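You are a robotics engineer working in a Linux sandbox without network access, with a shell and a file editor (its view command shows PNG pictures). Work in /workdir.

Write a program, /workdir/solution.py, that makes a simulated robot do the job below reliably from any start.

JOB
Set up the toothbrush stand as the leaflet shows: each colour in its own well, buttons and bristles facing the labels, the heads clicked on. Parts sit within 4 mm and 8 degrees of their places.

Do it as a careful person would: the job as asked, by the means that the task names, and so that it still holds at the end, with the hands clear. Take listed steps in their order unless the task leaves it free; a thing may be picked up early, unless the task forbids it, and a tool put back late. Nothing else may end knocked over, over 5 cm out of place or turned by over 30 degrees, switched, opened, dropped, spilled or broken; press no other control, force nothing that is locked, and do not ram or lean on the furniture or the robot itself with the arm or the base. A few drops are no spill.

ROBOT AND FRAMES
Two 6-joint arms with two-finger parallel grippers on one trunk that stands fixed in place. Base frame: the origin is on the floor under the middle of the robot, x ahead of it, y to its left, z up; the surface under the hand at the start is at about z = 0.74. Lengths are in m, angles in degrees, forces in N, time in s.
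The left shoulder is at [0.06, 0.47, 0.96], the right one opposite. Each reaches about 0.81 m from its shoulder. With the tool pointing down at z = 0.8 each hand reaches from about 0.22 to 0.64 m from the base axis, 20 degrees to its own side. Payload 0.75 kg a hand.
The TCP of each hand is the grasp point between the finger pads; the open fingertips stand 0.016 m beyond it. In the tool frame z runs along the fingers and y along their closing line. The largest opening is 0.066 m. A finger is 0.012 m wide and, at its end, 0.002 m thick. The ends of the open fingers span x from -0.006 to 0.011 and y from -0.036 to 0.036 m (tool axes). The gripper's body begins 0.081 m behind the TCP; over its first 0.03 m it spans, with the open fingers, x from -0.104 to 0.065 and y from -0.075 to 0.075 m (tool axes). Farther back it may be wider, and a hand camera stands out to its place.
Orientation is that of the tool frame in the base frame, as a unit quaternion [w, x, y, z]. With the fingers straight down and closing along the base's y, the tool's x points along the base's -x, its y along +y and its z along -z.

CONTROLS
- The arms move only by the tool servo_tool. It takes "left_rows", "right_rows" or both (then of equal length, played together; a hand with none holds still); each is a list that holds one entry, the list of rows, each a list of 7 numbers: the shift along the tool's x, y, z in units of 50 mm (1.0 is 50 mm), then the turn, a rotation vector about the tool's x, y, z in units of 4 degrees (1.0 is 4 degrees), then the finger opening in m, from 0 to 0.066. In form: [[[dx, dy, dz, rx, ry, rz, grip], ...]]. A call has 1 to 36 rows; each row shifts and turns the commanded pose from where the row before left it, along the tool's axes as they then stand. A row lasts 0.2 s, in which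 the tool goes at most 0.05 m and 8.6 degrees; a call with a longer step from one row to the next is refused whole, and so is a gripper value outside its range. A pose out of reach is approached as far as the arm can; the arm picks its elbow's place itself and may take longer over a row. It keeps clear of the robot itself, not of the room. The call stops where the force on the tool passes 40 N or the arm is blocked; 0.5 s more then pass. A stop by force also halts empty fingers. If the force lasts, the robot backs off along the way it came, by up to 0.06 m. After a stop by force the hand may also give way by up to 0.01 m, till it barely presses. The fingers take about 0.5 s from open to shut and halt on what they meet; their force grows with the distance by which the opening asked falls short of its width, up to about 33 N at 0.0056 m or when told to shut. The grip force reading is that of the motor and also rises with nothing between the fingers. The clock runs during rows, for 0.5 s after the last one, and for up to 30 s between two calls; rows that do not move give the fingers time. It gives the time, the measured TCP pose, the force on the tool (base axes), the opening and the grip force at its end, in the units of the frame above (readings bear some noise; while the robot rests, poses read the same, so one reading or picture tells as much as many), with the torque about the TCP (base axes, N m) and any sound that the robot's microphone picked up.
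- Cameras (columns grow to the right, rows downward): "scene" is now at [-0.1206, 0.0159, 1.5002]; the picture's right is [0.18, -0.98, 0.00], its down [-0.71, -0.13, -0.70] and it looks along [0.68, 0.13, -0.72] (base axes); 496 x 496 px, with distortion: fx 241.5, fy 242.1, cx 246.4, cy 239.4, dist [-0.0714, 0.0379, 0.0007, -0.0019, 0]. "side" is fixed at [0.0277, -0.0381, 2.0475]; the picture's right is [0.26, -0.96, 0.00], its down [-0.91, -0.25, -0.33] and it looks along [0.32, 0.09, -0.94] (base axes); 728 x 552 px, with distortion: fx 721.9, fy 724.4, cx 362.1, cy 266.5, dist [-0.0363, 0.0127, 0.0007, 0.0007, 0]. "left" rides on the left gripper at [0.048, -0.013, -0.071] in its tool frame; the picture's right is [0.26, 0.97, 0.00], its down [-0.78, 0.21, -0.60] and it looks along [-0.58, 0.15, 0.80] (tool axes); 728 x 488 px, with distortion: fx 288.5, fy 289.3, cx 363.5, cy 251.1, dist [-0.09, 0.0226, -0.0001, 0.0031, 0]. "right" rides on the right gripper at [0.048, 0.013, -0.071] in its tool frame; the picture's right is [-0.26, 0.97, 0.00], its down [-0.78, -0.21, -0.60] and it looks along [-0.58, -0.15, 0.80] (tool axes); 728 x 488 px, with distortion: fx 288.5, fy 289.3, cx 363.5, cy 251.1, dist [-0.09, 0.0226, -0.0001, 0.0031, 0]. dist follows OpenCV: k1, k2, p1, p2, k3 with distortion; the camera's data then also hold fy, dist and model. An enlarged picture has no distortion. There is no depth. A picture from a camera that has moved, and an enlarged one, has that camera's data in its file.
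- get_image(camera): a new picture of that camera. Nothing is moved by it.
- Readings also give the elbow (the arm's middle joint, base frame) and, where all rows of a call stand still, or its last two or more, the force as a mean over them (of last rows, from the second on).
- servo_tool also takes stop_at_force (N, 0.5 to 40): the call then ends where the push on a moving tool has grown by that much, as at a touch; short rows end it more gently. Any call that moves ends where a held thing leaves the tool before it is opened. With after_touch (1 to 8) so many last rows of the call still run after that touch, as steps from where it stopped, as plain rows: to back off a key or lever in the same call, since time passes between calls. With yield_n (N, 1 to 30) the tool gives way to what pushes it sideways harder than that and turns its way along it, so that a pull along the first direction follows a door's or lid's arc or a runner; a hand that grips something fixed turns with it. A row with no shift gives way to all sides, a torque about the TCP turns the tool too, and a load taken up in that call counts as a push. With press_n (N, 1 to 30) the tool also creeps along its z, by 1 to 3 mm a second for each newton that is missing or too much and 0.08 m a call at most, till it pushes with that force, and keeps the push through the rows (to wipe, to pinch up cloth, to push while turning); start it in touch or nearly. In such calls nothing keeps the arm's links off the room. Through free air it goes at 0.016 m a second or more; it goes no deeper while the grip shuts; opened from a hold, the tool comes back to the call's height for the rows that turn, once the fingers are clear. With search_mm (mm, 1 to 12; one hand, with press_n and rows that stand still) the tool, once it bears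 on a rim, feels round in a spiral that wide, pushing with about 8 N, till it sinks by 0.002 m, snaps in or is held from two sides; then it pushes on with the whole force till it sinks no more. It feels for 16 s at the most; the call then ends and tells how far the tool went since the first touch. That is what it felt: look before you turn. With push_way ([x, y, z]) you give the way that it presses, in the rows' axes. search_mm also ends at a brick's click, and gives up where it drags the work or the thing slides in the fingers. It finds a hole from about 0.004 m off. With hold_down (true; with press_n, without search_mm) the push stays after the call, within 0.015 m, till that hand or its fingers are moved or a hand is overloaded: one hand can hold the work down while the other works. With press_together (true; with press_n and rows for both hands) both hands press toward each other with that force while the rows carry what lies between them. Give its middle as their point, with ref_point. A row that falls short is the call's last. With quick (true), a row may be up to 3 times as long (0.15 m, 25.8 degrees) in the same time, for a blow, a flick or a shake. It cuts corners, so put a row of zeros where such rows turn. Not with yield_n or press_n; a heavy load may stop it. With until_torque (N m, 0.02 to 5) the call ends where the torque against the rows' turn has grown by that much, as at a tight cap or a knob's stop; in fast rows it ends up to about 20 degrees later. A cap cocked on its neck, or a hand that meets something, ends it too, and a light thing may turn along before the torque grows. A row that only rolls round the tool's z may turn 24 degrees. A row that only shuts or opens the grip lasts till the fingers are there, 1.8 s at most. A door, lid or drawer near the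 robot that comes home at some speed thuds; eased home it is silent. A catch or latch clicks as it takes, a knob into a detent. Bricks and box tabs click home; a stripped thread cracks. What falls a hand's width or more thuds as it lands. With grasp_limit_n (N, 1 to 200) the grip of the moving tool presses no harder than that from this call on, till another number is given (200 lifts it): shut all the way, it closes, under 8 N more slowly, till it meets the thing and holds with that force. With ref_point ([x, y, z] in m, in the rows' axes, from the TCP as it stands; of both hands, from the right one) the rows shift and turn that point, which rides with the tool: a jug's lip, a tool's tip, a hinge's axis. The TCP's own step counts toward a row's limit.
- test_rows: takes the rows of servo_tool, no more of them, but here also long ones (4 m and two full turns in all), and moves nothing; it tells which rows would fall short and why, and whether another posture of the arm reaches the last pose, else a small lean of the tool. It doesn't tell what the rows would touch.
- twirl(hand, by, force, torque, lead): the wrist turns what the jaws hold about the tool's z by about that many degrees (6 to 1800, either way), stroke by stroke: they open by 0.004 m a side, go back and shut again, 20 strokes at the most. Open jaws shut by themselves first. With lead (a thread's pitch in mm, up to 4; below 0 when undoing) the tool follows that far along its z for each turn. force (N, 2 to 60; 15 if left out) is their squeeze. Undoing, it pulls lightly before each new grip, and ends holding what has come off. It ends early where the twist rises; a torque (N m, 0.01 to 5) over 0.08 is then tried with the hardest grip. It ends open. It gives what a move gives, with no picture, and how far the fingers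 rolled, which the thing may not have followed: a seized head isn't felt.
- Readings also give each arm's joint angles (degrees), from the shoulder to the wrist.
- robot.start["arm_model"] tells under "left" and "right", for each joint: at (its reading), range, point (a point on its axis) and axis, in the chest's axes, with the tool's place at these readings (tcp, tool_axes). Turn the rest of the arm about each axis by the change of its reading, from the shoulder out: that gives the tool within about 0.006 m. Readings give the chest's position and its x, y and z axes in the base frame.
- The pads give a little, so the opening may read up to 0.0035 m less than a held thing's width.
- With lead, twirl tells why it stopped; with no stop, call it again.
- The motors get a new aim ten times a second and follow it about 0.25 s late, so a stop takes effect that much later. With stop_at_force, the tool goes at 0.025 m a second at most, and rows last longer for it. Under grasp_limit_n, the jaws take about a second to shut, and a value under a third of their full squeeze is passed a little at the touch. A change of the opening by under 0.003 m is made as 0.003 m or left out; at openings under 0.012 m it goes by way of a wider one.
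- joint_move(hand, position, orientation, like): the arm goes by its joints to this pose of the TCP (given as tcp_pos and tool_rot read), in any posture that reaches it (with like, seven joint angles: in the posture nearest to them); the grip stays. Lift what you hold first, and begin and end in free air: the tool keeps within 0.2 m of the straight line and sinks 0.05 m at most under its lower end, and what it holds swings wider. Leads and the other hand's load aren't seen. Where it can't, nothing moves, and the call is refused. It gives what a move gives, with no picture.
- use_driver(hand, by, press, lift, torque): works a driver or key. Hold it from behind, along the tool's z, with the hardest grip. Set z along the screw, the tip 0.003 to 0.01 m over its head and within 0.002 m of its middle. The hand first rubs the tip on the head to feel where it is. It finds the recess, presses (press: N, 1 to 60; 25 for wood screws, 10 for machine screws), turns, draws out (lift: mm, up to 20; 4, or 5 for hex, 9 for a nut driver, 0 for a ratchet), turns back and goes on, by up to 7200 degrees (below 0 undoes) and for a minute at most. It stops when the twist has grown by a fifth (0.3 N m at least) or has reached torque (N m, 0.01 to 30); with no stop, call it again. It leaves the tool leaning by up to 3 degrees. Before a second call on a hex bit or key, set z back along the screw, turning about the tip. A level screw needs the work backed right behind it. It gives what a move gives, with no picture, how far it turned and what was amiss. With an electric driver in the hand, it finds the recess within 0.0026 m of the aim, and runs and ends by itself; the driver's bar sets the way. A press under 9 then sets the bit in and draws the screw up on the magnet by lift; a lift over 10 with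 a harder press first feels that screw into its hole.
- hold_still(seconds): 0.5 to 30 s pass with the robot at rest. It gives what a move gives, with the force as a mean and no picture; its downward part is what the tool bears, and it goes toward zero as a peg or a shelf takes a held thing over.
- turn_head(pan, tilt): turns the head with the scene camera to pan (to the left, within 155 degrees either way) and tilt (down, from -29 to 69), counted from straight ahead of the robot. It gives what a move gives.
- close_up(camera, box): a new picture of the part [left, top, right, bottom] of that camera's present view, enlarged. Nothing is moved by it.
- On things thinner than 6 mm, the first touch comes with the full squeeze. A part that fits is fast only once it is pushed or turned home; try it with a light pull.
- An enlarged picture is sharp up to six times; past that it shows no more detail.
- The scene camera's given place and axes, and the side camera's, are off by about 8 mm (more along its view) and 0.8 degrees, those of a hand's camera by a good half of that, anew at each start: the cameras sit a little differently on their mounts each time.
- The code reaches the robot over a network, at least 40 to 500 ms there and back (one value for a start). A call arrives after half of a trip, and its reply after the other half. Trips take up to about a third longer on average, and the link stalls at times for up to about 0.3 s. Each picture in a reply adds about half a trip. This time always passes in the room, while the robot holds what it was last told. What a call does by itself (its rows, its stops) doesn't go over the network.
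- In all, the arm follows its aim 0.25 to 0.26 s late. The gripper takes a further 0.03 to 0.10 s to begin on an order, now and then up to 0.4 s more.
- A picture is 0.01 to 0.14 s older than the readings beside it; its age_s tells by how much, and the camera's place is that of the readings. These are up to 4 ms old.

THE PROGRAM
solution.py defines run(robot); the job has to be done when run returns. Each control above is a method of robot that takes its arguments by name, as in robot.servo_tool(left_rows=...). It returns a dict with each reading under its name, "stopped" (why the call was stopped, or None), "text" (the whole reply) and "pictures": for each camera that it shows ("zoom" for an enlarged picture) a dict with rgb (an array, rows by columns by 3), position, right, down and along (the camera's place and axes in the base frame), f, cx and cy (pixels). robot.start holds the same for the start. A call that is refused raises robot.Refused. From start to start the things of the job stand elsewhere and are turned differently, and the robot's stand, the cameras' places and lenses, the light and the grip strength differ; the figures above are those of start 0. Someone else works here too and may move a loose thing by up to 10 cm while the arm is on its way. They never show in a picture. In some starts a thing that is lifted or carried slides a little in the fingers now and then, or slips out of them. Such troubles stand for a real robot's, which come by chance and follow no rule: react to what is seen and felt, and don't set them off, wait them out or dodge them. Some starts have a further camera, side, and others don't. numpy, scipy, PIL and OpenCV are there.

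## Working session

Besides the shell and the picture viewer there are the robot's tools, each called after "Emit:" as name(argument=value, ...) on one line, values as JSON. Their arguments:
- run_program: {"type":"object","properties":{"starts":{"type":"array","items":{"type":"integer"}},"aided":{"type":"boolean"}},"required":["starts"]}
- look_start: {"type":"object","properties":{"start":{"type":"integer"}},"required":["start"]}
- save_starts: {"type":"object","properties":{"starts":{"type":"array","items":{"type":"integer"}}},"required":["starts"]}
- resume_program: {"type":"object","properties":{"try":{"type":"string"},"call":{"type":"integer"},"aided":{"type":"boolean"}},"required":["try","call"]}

Start 0 reads:
time_s: 0.0
left_tcp_pos: [0.3505, 0.0475, 0.9564]
left_tool_rot: [-0.004, 0.001, 1.0, 0.006]
left_force: [0.3, 0.4, -0.2]
left_torque: [0.01, 0.01, -0.01]
left_gripper_width: 0.066
left_gripper_force: 0.1
left_joint angles: [55.5, 33.9, 0.0, 59.9, 0.0, 87.2, 55.4]
left_elbow: [0.1829, 0.2919, 1.1761]
right_tcp_pos: [0.4334, -0.3068, 0.9943]
right_tool_rot: [-0.005, -0.001, 1.0, -0.002]
right_force: [0.5, -0.2, 0.8]
right_torque: [0.0, 0.03, -0.01]
right_gripper_width: 0.066
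right_gripper_force: 0.0
right_joint angles: [23.6, 10.6, 0.0, 89.0, 0.1, 81.0, 23.4]
right_elbow: [0.1639, -0.424, 1.2441]
chest position: [0.0002, 0.0001, 0.9602]
chest axes: [[1.0, 0.0, 0.0], [0.0, 1.0, 0.0], [0.0, 0.0, 1.0]]
head pan, tilt: [10.4, 45.9]
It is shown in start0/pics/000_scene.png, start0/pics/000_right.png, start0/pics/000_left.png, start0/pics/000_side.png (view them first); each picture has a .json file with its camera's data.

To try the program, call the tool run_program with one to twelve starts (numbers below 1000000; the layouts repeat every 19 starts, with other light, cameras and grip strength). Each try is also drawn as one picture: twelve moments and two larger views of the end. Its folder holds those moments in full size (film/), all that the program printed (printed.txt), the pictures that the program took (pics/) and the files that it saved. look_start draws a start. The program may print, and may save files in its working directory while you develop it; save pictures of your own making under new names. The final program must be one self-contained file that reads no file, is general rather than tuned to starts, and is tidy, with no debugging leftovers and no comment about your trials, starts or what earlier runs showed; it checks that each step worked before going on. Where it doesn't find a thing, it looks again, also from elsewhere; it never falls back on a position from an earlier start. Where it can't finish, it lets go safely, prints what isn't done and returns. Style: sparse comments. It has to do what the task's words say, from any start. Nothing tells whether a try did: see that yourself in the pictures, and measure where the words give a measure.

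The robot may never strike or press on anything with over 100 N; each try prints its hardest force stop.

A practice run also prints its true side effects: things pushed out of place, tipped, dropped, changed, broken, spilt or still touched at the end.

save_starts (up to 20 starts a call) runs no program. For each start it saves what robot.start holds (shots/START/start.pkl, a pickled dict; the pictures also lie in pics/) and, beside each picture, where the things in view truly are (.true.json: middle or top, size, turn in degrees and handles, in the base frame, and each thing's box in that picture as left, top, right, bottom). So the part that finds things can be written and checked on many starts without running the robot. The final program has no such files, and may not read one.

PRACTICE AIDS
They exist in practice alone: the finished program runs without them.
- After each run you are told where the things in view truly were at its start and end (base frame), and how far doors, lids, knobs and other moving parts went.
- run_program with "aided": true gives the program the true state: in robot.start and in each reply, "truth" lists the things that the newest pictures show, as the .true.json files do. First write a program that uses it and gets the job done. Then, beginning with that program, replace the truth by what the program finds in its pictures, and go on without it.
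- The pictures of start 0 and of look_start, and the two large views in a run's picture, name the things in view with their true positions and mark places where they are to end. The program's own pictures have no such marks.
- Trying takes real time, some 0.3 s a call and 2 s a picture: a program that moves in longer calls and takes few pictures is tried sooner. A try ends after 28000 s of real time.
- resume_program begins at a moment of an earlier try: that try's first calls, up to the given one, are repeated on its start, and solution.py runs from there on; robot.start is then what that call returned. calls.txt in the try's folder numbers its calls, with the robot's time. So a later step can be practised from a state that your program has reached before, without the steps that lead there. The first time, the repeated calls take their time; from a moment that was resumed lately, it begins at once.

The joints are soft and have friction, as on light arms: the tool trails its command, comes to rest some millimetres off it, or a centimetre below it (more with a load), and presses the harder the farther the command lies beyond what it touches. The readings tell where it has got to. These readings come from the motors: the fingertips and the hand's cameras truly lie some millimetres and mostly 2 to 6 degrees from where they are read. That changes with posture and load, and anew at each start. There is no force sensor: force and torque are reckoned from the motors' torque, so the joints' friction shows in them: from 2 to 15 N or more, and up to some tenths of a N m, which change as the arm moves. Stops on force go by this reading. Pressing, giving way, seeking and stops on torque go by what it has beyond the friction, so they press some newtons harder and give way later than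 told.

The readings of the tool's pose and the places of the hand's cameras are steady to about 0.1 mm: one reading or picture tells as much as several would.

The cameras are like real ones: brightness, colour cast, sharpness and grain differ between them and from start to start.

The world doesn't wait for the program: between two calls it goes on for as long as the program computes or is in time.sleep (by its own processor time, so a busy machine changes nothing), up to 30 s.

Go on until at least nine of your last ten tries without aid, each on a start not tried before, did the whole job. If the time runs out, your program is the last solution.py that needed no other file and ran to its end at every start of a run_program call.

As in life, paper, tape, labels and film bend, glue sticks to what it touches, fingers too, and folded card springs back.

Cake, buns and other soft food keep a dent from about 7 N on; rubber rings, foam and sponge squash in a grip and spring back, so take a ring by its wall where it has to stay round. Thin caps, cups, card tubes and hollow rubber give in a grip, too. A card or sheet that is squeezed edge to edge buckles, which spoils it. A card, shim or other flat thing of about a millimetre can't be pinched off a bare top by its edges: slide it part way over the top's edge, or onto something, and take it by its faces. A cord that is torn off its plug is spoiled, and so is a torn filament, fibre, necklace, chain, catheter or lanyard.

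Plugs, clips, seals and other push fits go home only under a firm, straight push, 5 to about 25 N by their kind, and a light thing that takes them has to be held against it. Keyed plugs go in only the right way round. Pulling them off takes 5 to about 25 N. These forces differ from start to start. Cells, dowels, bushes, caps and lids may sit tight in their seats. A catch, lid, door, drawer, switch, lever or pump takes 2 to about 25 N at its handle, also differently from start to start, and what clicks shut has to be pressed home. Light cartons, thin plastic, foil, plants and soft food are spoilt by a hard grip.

```bash
cd /workdir; ls -laR . | head -50; cat start0/pics/*.json; nproc; free -g; python3 -c "import cv2, scipy, numpy; print(cv2.__version__, scipy.__version__, numpy.__version__)"
```

```text
.:
total 16
drwxr-xr-x  4 agent agent 4096 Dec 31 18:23 .
drwxr-xr-x 22 root  root  4096 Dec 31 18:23 ..
drwxr-xr-x  2 agent agent 4096 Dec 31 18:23 pics
drwxr-xr-x  3 agent agent 4096 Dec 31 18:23 start0

./pics:
total 8
drwxr-xr-x 2 agent agent 4096 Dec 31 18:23 .
drwxr-xr-x 4 agent agent 4096 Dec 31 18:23 ..

./start0:
total 12
drwxr-xr-x 3 agent agent 4096 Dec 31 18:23 .
drwxr-xr-x 4 agent agent 4096 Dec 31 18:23 ..
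drwxr-xr-x 2 agent agent 4096 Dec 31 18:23 pics

./start0/pics:
total 1772
drwxr-xr-x 2 agent agent   4096 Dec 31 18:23 .
drwxr-xr-x 3 agent agent   4096 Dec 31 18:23 ..
-rw-r--r-- 1 agent agent    274 Jan  1  1970 000_left.json
-rw-r--r-- 1 agent agent 491807 Jan  1  1970 000_left.png
-rw-r--r-- 1 agent agent    276 Jan  1  1970 000_right.json
-rw-r--r-- 1 agent agent 441879 Jan  1  1970 000_right.png
-rw-r--r-- 1 agent agent    278 Jan  1  1970 000_scene.json
-rw-r--r-- 1 agent agent 317858 Jan  1  1970 000_scene.png
-rw-r--r-- 1 agent agent    276 Jan  1  1970 000_side.json
-rw-r--r-- 1 agent agent 530177 Jan  1  1970 000_side.png
{"position": [0.3038, 0.0345, 1.0276], "right": [-0.2541, 0.9671, 0.0145], "down": [0.7817, 0.1964, 0.592], "along": [0.5696, 0.1617, -0.8058], "f": 288.5, "cx": 363.5, "cy": 251.1, "fy": 289.3, "dist": [-0.09, 0.0226, -0.0001, 0.0031, 0], "model": "radial", "age_s": 0.089}{"position": [0.3852, -0.2943, 1.0653], "right": [0.2547, 0.967, -0.0064], "down": [0.7816, -0.202, 0.5901], "along": [0.5694, -0.1552, -0.8073], "f": 288.5, "cx": 363.5, "cy": 251.1, "fy": 289.3, "dist": [-0.09, 0.0226, -0.0001, 0.0031, 0], "model": "radial", "age_s": 0.099}{"position": [-0.1206, 0.0159, 1.5002], "right": [0.1808, -0.9835, 0.0], "down": [-0.7067, -0.1299, -0.6955], "along": [0.6841, 0.1257, -0.7185], "f": 241.5, "cx": 246.4, "cy": 239.4, "fy": 242.1, "dist": [-0.0714, 0.0379, 0.0007, -0.0019, 0], "model": "radial", "age_s": 0.084}{"position": [0.0277, -0.0381, 2.0475], "right": [0.2639, -0.9645, 0.0], "down": [-0.9101, -0.249, -0.3314], "along": [0.3196, 0.0875, -0.9435], "f": 721.9, "cx": 362.1, "cy": 266.5, "fy": 724.4, "dist": [-0.0363, 0.0127, 0.0007, 0.0007, 0], "model": "radial", "age_s": 0.096}2
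               total        used        free      shared  buff/cache   available
Mem:               3           0           3           0           0           3
Swap:              0           0           0
4.12.0 1.16.1 2.3.5
```

View /workdir/start0/pics/000_scene.png

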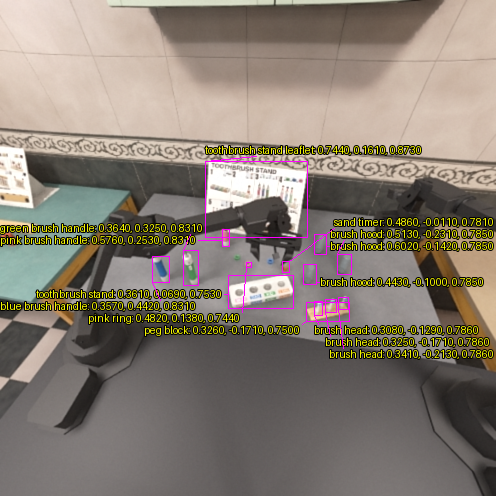

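View /workdir/start0/pics/000_right.png

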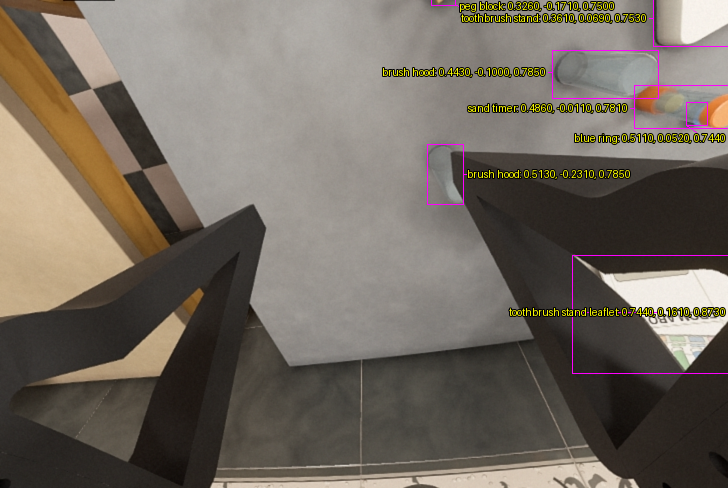

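View /workdir/start0/pics/000_left.png

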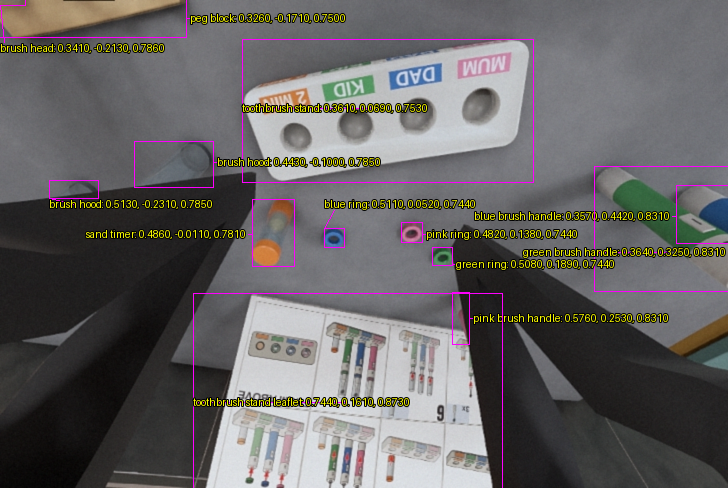

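View /workdir/start0/pics/000_side.png

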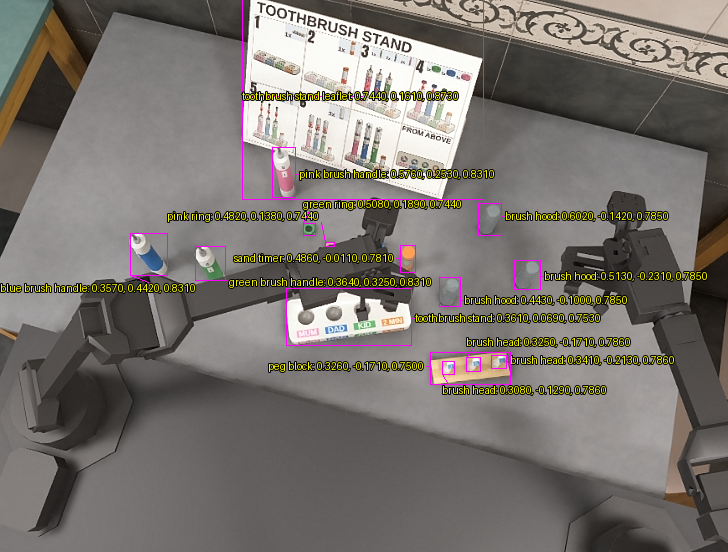

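Emit:
save_starts(starts=[0,1,2,3,4,5,6,7,8,9,10,11,12,13,14,15,16,17,18])

```text
shots/0: start.pkl, pics/000_scene.true.json, pics/000_right.true.json, pics/000_left.true.json, pics/000_side.true.json
shots/1: start.pkl, pics/000_scene.true.json, pics/000_right.true.json, pics/000_left.true.json, pics/000_side.true.json
shots/2: start.pkl, pics/000_scene.true.json, pics/000_right.true.json, pics/000_left.true.json, pics/000_side.true.json
shots/3: start.pkl, pics/000_scene.true.json, pics/000_right.true.json, pics/000_left.true.json, pics/000_side.true.json
shots/4: start.pkl, pics/000_scene.true.json, pics/000_right.true.json, pics/000_left.true.json, pics/000_side.true.json
shots/5: start.pkl, pics/000_scene.true.json, pics/000_right.true.json, pics/000_left.true.json, pics/000_side.true.json
shots/6: start.pkl, pics/000_scene.true.json, pics/000_right.true.json, pics/000_left.true.json, pics/000_side.true.json
shots/7: start.pkl, pics/000_scene.true.json, pics/000_right.true.json, pics/000_left.true.json, pics/000_side.true.json
shots/8: start.pkl, pics/000_scene.true.json, pics/000_right.true.json, pics/000_left.true.json, pics/000_side.true.json
shots/9: start.pkl, pics/000_scene.true.json, pics/000_right.true.json, pics/000_left.true.json, pics/000_side.true.json
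shots/10: start.pkl, pics/000_scene.true.json, pics/000_right.true.json, pics/000_left.true.json, pics/000_side.true.json
shots/11: start.pkl, pics/000_scene.true.json, pics/000_right.true.json, pics/000_left.true.json, pics/000_side.true.json
shots/12: start.pkl, pics/000_scene.true.json, pics/000_right.true.json, pics/000_left.true.json, pics/000_side.true.json
shots/13: start.pkl, pics/000_scene.true.json, pics/000_right.true.json, pics/000_left.true.json, pics/000_side.true.json
shots/14: start.pkl, pics/000_scene.true.json, pics/000_right.true.json, pics/000_left.true.json, pics/000_side.true.json
shots/15: start.pkl, pics/000_scene.true.json, pics/000_right.true.json, pics/000_left.true.json, pics/000_side.true.json
shots/16: start.pkl, pics/000_scene.true.json, pics/000_right.true.json, pics/000_left.true.json, pics/000_side.true.json
shots/17: start.pkl, pics/000_scene.true.json, pics/000_right.true.json, pics/000_left.true.json, pics/000_side.true.json
shots/18: start.pkl, pics/000_scene.true.json, pics/000_right.true.json, pics/000_left.true.json, pics/000_side.true.json
```

```bash
cd /workdir; cat > solution.py <<'EOF'
import numpy as np
from PIL import Image
def run(robot):
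    print(robot.start.keys())
    print(robot.start['text'])
    print(robot.start['arm_model'])
    print([a for a in dir(robot) if not a.startswith('_')])
    for t in robot.start.get('truth', []): print(t)
    r = robot.close_up(camera='side', box=[235,0,490,200])
    print(r['text'])
    print({k:(v if k!='rgb' else v.shape) for k,v in r['pictures']['zoom'].items()})
    r = robot.close_up(camera='side', box=[240,0,370,100])
    r = robot.close_up(camera='side', box=[350,30,490,135])
    r = robot.close_up(camera='side', box=[235,65,365,175])
    r = robot.close_up(camera='side', box=[335,100,470,200])
EOF
```

```text
(no output)
```

Emit:
run_program(starts=[0], aided=true)

```text
start 0: the program ran to its end; ended at 1 s after 5 calls; force stops 0; side effects: none; picture: runs/002_start0/film.png
truly, at the start (base frame, m): toothbrush stand middle [0.361, 0.069, 0.753], turned -67.0 degrees; pink brush handle middle [0.576, 0.253, 0.831], turned -60.0 degrees; pink ring middle [0.482, 0.138, 0.744], turned -134.0 degrees; brush hood middle [0.602, -0.142, 0.785], turned -1.0 degrees; blue brush handle middle [0.357, 0.442, 0.831], turned -138.0 degrees; blue ring middle [0.511, 0.052, 0.744], turned 4.0 degrees; brush hood middle [0.443, -0.1, 0.785], turned -41.0 degrees; green brush handle middle [0.364, 0.325, 0.831], turned -55.0 degrees; green ring middle [0.508, 0.189, 0.744], turned -84.0 degrees; brush hood middle [0.513, -0.231, 0.785], turned -9.0 degrees; sand timer middle [0.486, -0.011, 0.781], turned 127.0 degrees; brush head middle [0.308, -0.129, 0.786], turned -68.0 degrees; brush head middle [0.325, -0.171, 0.786], turned -68.0 degrees; brush head middle [0.341, -0.213, 0.786], turned -68.0 degrees; peg block middle [0.326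, -0.171, 0.75], turned -68.0 degrees; toothbrush stand leaflet middle [0.744, 0.161, 0.873], turned -93.0 degrees
truly, at the end (base frame, m): toothbrush stand middle [0.361, 0.069, 0.753], turned -67.0 degrees; pink brush handle middle [0.576, 0.253, 0.831], turned -60.0 degrees; pink ring middle [0.482, 0.138, 0.744], turned -134.0 degrees; brush hood middle [0.602, -0.142, 0.785], turned -1.0 degrees; blue brush handle middle [0.357, 0.442, 0.831], turned -138.0 degrees; blue ring middle [0.511, 0.052, 0.744], turned 4.0 degrees; brush hood middle [0.443, -0.1, 0.785], turned -41.0 degrees; green brush handle middle [0.364, 0.325, 0.831], turned -55.0 degrees; green ring middle [0.508, 0.189, 0.744], turned -84.0 degrees; brush hood middle [0.513, -0.231, 0.785], turned -9.0 degrees; sand timer middle [0.486, -0.011, 0.781], turned 127.0 degrees; brush head middle [0.308, -0.129, 0.786], turned -68.0 degrees; brush head middle [0.325, -0.171, 0.786], turned -68.0 degrees; brush head middle [0.341, -0.213, 0.786], turned -68.0 degrees; peg block middle [0.326, -0.171, 0.75], turned -68.0 degrees; toothbrush stand leaflet middle [0.744, 0.161, 0.873], turned -93.0 degrees
 'yaw': -67.0, 'tilt': 0, 'foot_top_z': [0.74, 0.766]}
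{'name': 'pink brush handle', 'centre': [0.576, 0.253, 0.831], 'size': [0.028, 0.028, 0.182], 'yaw': -60.0, 'tilt': 0, 'foot_top_z': [0.74, 0.922]}
{'name': 'pink ring', 'centre': [0.482, 0.138, 0.744], 'size': [0.022, 0.022, 0.009], 'yaw': -134.0, 'tilt': 0, 'foot_top_z': [0.74, 0.749]}
{'name': 'brush hood', 'centre': [0.602, -0.142, 0.785], 'size': [0.028, 0.028, 0.09], 'yaw': -1.0, 'tilt': 0, 'foot_top_z': [0.74, 0.83]}
{'name': 'blue brush handle', 'centre': [0.357, 0.442, 0.831], 'size': [0.028, 0.028, 0.182], 'yaw': -138.0, 'tilt': 0, 'foot_top_z': [0.74, 0.922]}
{'name': 'blue ring', 'centre': [0.511, 0.052, 0.744], 'size': [0.022, 0.022, 0.009], 'yaw': 4.0, 'tilt': 0, 'foot_top_z': [0.74, 0.749]}
{'name': 'brush hood', 'centre': [0.443, -0.1, 0.785], 'size': [0.028, 0.028, 0.09], 'yaw': -41.0, 'tilt': 0, 'foot_top_z': [0.74, 0.83]}
{'name': 'green brush handle', 'centre': [0.364, 0.325, 0.831], 'size': [0.028, 0.028, 0.182], 'yaw': -55.0, 'tilt': 0, 'foot_top_z': [0.74, 0.922]}
{'name': 'green ring', 'centre': [0.508, 0.189, 0.744], 'size': [0.022, 0.022, 0.009], 'yaw': -84.0, 'tilt': 0, 'foot_top_z': [0.74, 0.749]}
{'name': 'brush hood', 'centre': [0.513, -0.231, 0.785], 'size': [0.028, 0.028, 0.09], 'yaw': -9.0, 'tilt': 0, 'foot_top_z': [0.74, 0.83]}
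{'name': 'sand timer', 'centre': [0.486, -0.011, 0.781], 'size': [0.024, 0.024, 0.082], 'yaw': 127.0, 'tilt': 0, 'foot_top_z': [0.74, 0.822]}
{'name': 'brush head', 'centre': [0.308, -0.129, 0.786], 'size': [0.014, 0.016, 0.072], 'yaw': -68.0, 'tilt': 0, 'foot_top_z': [0.75, 0.821]}
{'name': 'brush head', 'centre': [0.325, -0.171, 0.786], 'size': [0.014, 0.016, 0.072], 'yaw': -68.0, 'tilt': 0, 'foot_top_z': [0.75, 0.821]}
{'name': 'brush head', 'centre': [0.341, -0.213, 0.786], 'size': [0.014, 0.016, 0.072], 'yaw': -68.0, 'tilt': 0, 'foot_top_z': [0.75, 0.821]}
{'name': 'peg block', 'centre': [0.326, -0.171, 0.75], 'size': [0.14, 0.044, 0.02], 'yaw': -68.0, 'tilt': 0, 'foot_top_z': [0.74, 0.76]}
{'name': 'toothbrush stand leaflet', 'centre': [0.744, 0.161, 0.873], 'size': [0.42, 0.193, 0.265], 'yaw': -93.0, 'tilt': 0, 'foot_top_z': [0.74, 1.005]}
2.73 times; it has an f, cx and cy of its own
{'position': array([ 0.0277, -0.0381,  2.0475]), 'right': array([ 0.2639, -0.9645,  0.    ]), 'down': array([-0.9101, -0.249 , -0.3314]), 'along': array([ 0.3196,  0.0875, -0.9435]), 'f': 1971.0, 'cx': 363.2, 'cy': 730.1, 'age_s': 0.1, 'rgb': (549, 728, 3)}
```

```bash
cd /workdir; ls -R runs/002_start0; head -c 7000 runs/002_start0/printed.txt; cat shots/0/pics/000_side.true.json | head -c 1500
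```

```text
runs/002_start0:
calls.txt
film
film.png
pics
printed.txt
solution.py

runs/002_start0/film:
00_0s.png
01_0s.png
02_0s.png
03_0s.png
04_0s.png
05_0s.png
06_1s.png
07_1s.png
08_1s.png
09_1s.png
10_1s.png
11_1s.png

runs/002_start0/pics:
000_left.json
000_left.png
000_right.json
000_right.png
000_scene.json
000_scene.png
000_side.json
000_side.png
001_zoom.json
001_zoom.png
002_zoom.json
002_zoom.png
003_zoom.json
003_zoom.png
004_zoom.json
004_zoom.png
005_zoom.json
005_zoom.png
dict_keys(['stopped', 'text', 'time_s', 'left_tcp_pos', 'left_tool_rot', 'left_force', 'left_torque', 'left_gripper_width', 'left_gripper_force', 'left_joint angles', 'left_elbow', 'right_tcp_pos', 'right_tool_rot', 'right_force', 'right_torque', 'right_gripper_width', 'right_gripper_force', 'right_joint angles', 'right_elbow', 'chest position', 'chest axes', 'head pan, tilt', 'truth', 'pictures', 'arm_model'])
time_s: 0.0
left_tcp_pos: [0.3505, 0.0475, 0.9564]
left_tool_rot: [-0.004, 0.001, 1.0, 0.006]
left_force: [0.3, 0.4, -0.2]
left_torque: [0.01, 0.01, -0.01]
left_gripper_width: 0.066
left_gripper_force: 0.1
left_joint angles: [55.5, 33.9, 0.0, 59.9, 0.0, 87.2, 55.4]
left_elbow: [0.1829, 0.2919, 1.1761]
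right_tcp_pos: [0.4334, -0.3068, 0.9943]
right_tool_rot: [-0.005, -0.001, 1.0, -0.002]
right_force: [0.5, -0.2, 0.8]
right_torque: [0.0, 0.03, -0.01]
right_gripper_width: 0.066
right_gripper_force: 0.0
right_joint angles: [23.6, 10.6, 0.0, 89.0, 0.1, 81.0, 23.4]
right_elbow: [0.1639, -0.424, 1.2441]
chest position: [0.0002, 0.0001, 0.9602]
chest axes: [[1.0, 0.0, 0.0], [0.0, 1.0, 0.0], [0.0, 0.0, 1.0]]
head pan, tilt: [10.4, 45.9]
{'left': {'at': [55.47, 33.87, 0.0, 59.91, 0.04, 87.15, 55.36], 'range': [[-175.0, 175.0], [-104.0, 70.0], [0.0, 0.0], [2.0, 178.0], [-175.0, 175.0], [-105.0, 126.0], [-175.0, 175.0]], 'point': [[0.06, 0.47, -0.048], [0.06, 0.47, 0.0], [0.06, 0.47, 0.0], [0.1828, 0.2915, 0.2159], [0.2959, 0.1271, 0.2027], [0.3525, 0.0449, 0.1961], [0.3515, 0.0463, 0.0914]], 'axis': [[0.0, 0.0, -1.0], [0.8238, 0.5669, 0.0], [0.0, 0.0, 0.0], [0.8238, 0.5669, 0.0], [-0.5657, 0.822, 0.0659], [0.8238, 0.5669, -0.0006], [0.0098, -0.0131, 0.9999]], 'slides': [False, False, False, False, False, False, False], 'tcp': [0.3506, 0.0476, -0.0036], 'tool_axes': [[-1.0, 0.001, 0.009], [0.0012, 0.9999, 0.0131], [-0.009, 0.0131, -0.9999]]}, 'right': {'at': [23.59, 10.6, 0.0, 88.98, 0.07, 81.04, 23.42], 'range': [[-175.0, 175.0], [-104.0, 70.0], [0.0, 0.0], [2.0, 178.0], [-175.0, 175.0], [-105.0, 126.0], [-175.0, 175.0]], 'point': [[0.06, -0.47, -0.0481], [0.06, -0.47, 0.0], [0.06, -0.47, 0.0], [0.1642, -0.4245, 0.2839], [0.3449, -0.3456, 0.2507], [0.4353, -0.3061, 0.234], [0.4342, -0.3065, 0.1293]], 'axis': [[0.0, 0.0, 1.0], [-0.4002, 0.9164, 0.0], [0.0, 0.0, 0.0], [-0.4002, 0.9164, 0.0], [0.9037, 0.3946, -0.1664], [-0.4, 0.9165, 0.0012], [-0.0104, -0.0032, -0.9999]], 'slides': [False, False, False, False, False, False, False], 'tcp': [0.4333, -0.3068, 0.0343], 'tool_axes': [[-1.0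, -0.0019, 0.0096], [-0.002, 1.0, -0.0032], [-0.0096, -0.0032, -0.9999]]}}
['Refused', 'start']
{'name': 'toothbrush stand', 'centre': [0.361, 0.069, 0.753], 'size': [0.224, 0.08, 0.026], 'yaw': -67.0, 'tilt': 0, 'foot_top_z': [0.74, 0.766]}
{'name': 'pink brush handle', 'centre': [0.576, 0.253, 0.831], 'size': [0.028, 0.028, 0.182], 'yaw': -60.0, 'tilt': 0, 'foot_top_z': [0.74, 0.922]}
{'name': 'pink ring', 'centre': [0.482, 0.138, 0.744], 'size': [0.022, 0.022, 0.009], 'yaw': -134.0, 'tilt': 0, 'foot_top_z': [0.74, 0.749]}
{'name': 'brush hood', 'centre': [0.602, -0.142, 0.785], 'size': [0.028, 0.028, 0.09], 'yaw': -1.0, 'tilt': 0, 'foot_top_z': [0.74, 0.83]}
{'name': 'blue brush handle', 'centre': [0.357, 0.442, 0.831], 'size': [0.028, 0.028, 0.182], 'yaw': -138.0, 'tilt': 0, 'foot_top_z': [0.74, 0.922]}
{'name': 'blue ring', 'centre': [0.511, 0.052, 0.744], 'size': [0.022, 0.022, 0.009], 'yaw': 4.0, 'tilt': 0, 'foot_top_z': [0.74, 0.749]}
{'name': 'brush hood', 'centre': [0.443, -0.1, 0.785], 'size': [0.028, 0.028, 0.09], 'yaw': -41.0, 'tilt': 0, 'foot_top_z': [0.74, 0.83]}
{'name': 'green brush handle', 'centre': [0.364, 0.325, 0.831], 'size': [0.028, 0.028, 0.182], 'yaw': -55.0, 'tilt': 0, 'foot_top_z': [0.74, 0.922]}
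{'name': 'green ring', 'centre': [0.508, 0.189, 0.744], 'size': [0.022, 0.022, 0.009], 'yaw': -84.0, 'tilt': 0, 'foot_top_z': [0.74, 0.749]}
{'name': 'brush hood', 'centre': [0.513, -0.231, 0.785], 'size': [0.028, 0.028, 0.09], 'yaw': -9.0, 'tilt': 0, 'foot_top_z': [0.74, 0.83]}
{'name': 'sand timer', 'centre': [0.486, -0.011, 0.781], 'size': [0.024, 0.024, 0.082], 'yaw': 127.0, 'tilt': 0, 'foot_top_z': [0.74, 0.822]}
{'name': 'brush head', 'centre': [0.308, -0.129, 0.786], 'size': [0.014, 0.016, 0.072], 'yaw': -68.0, 'tilt': 0, 'foot_top_z': [0.75, 0.821]}
{'name': 'brush head', 'centre': [0.325, -0.171, 0.786], 'size': [0.014, 0.016, 0.072], 'yaw': -68.0, 'tilt': 0, 'foot_top_z': [0.75, 0.821]}
{'name': 'brush head', 'centre': [0.341, -0.213, 0.786], 'size': [0.014, 0.016, 0.072], 'yaw': -68.0, 'tilt': 0, 'foot_top_z': [0.75, 0.821]}
{'name': 'peg block', 'centre': [0.326, -0.171, 0.75], 'size': [0.14, 0.044, 0.02], 'yaw': -68.0, 'tilt': 0, 'foot_top_z': [0.74, 0.76]}
{'name': 'toothbrush stand leaflet', 'centre': [0.744, 0.161, 0.873], 'size': [0.42, 0.193, 0.265], 'yaw': -93.0, 'tilt': 0, 'foot_top_z': [0.74, 1.005]}
2.73 times; it has an f, cx and cy of its own
{'position': array([ 0.0277, -0.0381,  2.0475]), 'right': array([ 0.2639, -0.9645,  0.    ]), 'down': array([-0.9101, -0.249 , -0.3314]), 'along': array([ 0.3196,  0.0875, -0.9435]), 'f': 1971.0, 'cx': 363.2, 'cy': 730.1, 'age_s': 0.1, 'rgb': (549, 728, 3)}
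{"time_s": 0.0, "things": [{"name": "toothbrush stand", "centre": [0.361, 0.069, 0.753], "size": [0.224, 0.08, 0.026], "yaw": -67.0, "tilt": 0, "foot_top_z": [0.74, 0.766], "box": [286, 288, 411, 345]}, {"name": "pink brush handle", "centre": [0.576, 0.253, 0.831], "size": [0.028, 0.028, 0.182], "yaw": -60.0, "tilt": 0, "foot_top_z": [0.74, 0.922], "box": [272, 147, 295, 197]}, {"name": "pink ring", "centre": [0.482, 0.138, 0.744], "size": [0.022, 0.022, 0.009], "yaw": -134.0, "tilt": 0, "foot_top_z": [0.74, 0.749], "box": [325, 242, 334, 246]}, {"name": "brush hood", "centre": [0.602, -0.142, 0.785], "size": [0.028, 0.028, 0.09], "yaw": -1.0, "tilt": 0, "foot_top_z": [0.74, 0.83], "box": [478, 203, 501, 235]}, {"name": "blue brush handle", "centre": [0.357, 0.442, 0.831], "size": [0.028, 0.028, 0.182], "yaw": -138.0, "tilt": 0, "foot_top_z": [0.74, 0.922], "box": [130, 233, 167, 275]}, {"name": "blue ring", "centre": [0.511, 0.052, 0.744], "size": [0.022, 0.022, 0.009], "yaw": 4.0, "tilt": 0, "foot_top_z": [0.74, 0.749]}, {"name": "brush hood", "centre": [0.443, -0.1, 0.785], "size": [0.028, 0.028, 0.09], "yaw": -41.0, "tilt": 0, "foot_top_z": [0.74, 0.83], "box": [439, 277, 460, 306]}, {"name": "green brush handle", "centre": [0.364, 0.325, 0.831], "size": [0.028, 0.028, 0.182], "yaw": -55.0, "tilt": 0, "foot_top_z": [0.74, 0.922], "box": [195, 246, 225, 280]}, {"name": "green ring", "centre": [0.508, 0.189, 0.744], "size": [0.022, 0.022, 0.009], "yaw": -84.0, "tilt": 0, "f
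```

View /workdir/runs/002_start0/film.png

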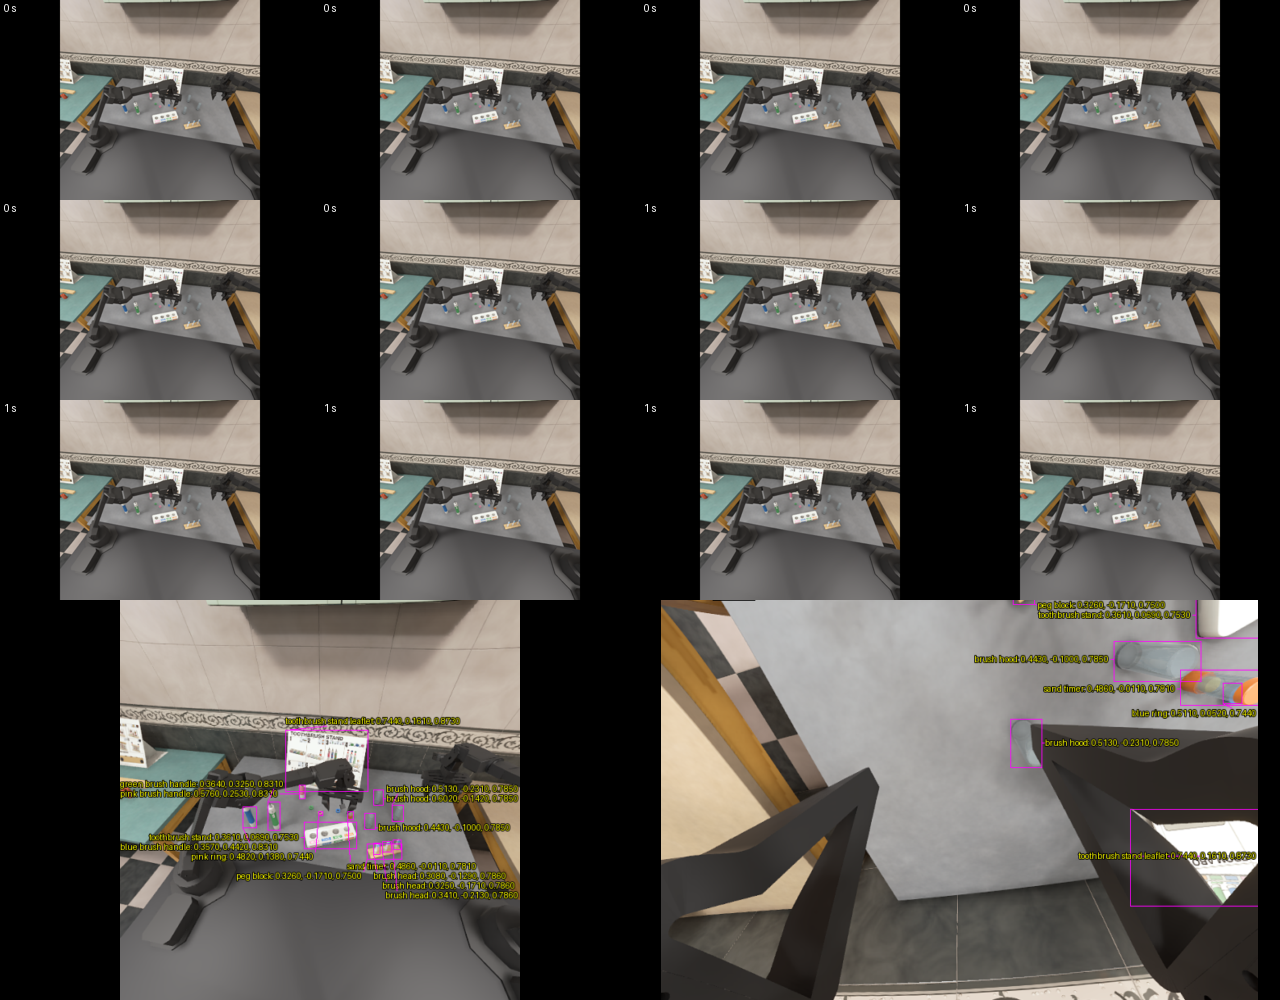

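```bash
cd /workdir; python3 -c "
from PIL import Image
ims=[Image.open(f'runs/002_start0/pics/00{i}_zoom.png') for i in (2,3,4,5)]
W=Image.new('RGB',(1456,1200))
for i,m in enumerate(ims): W.paste(m,((i%2)*728,(i//2)*580))
W.save('pics/leaf.png')
"
```

```text
(no output)
```

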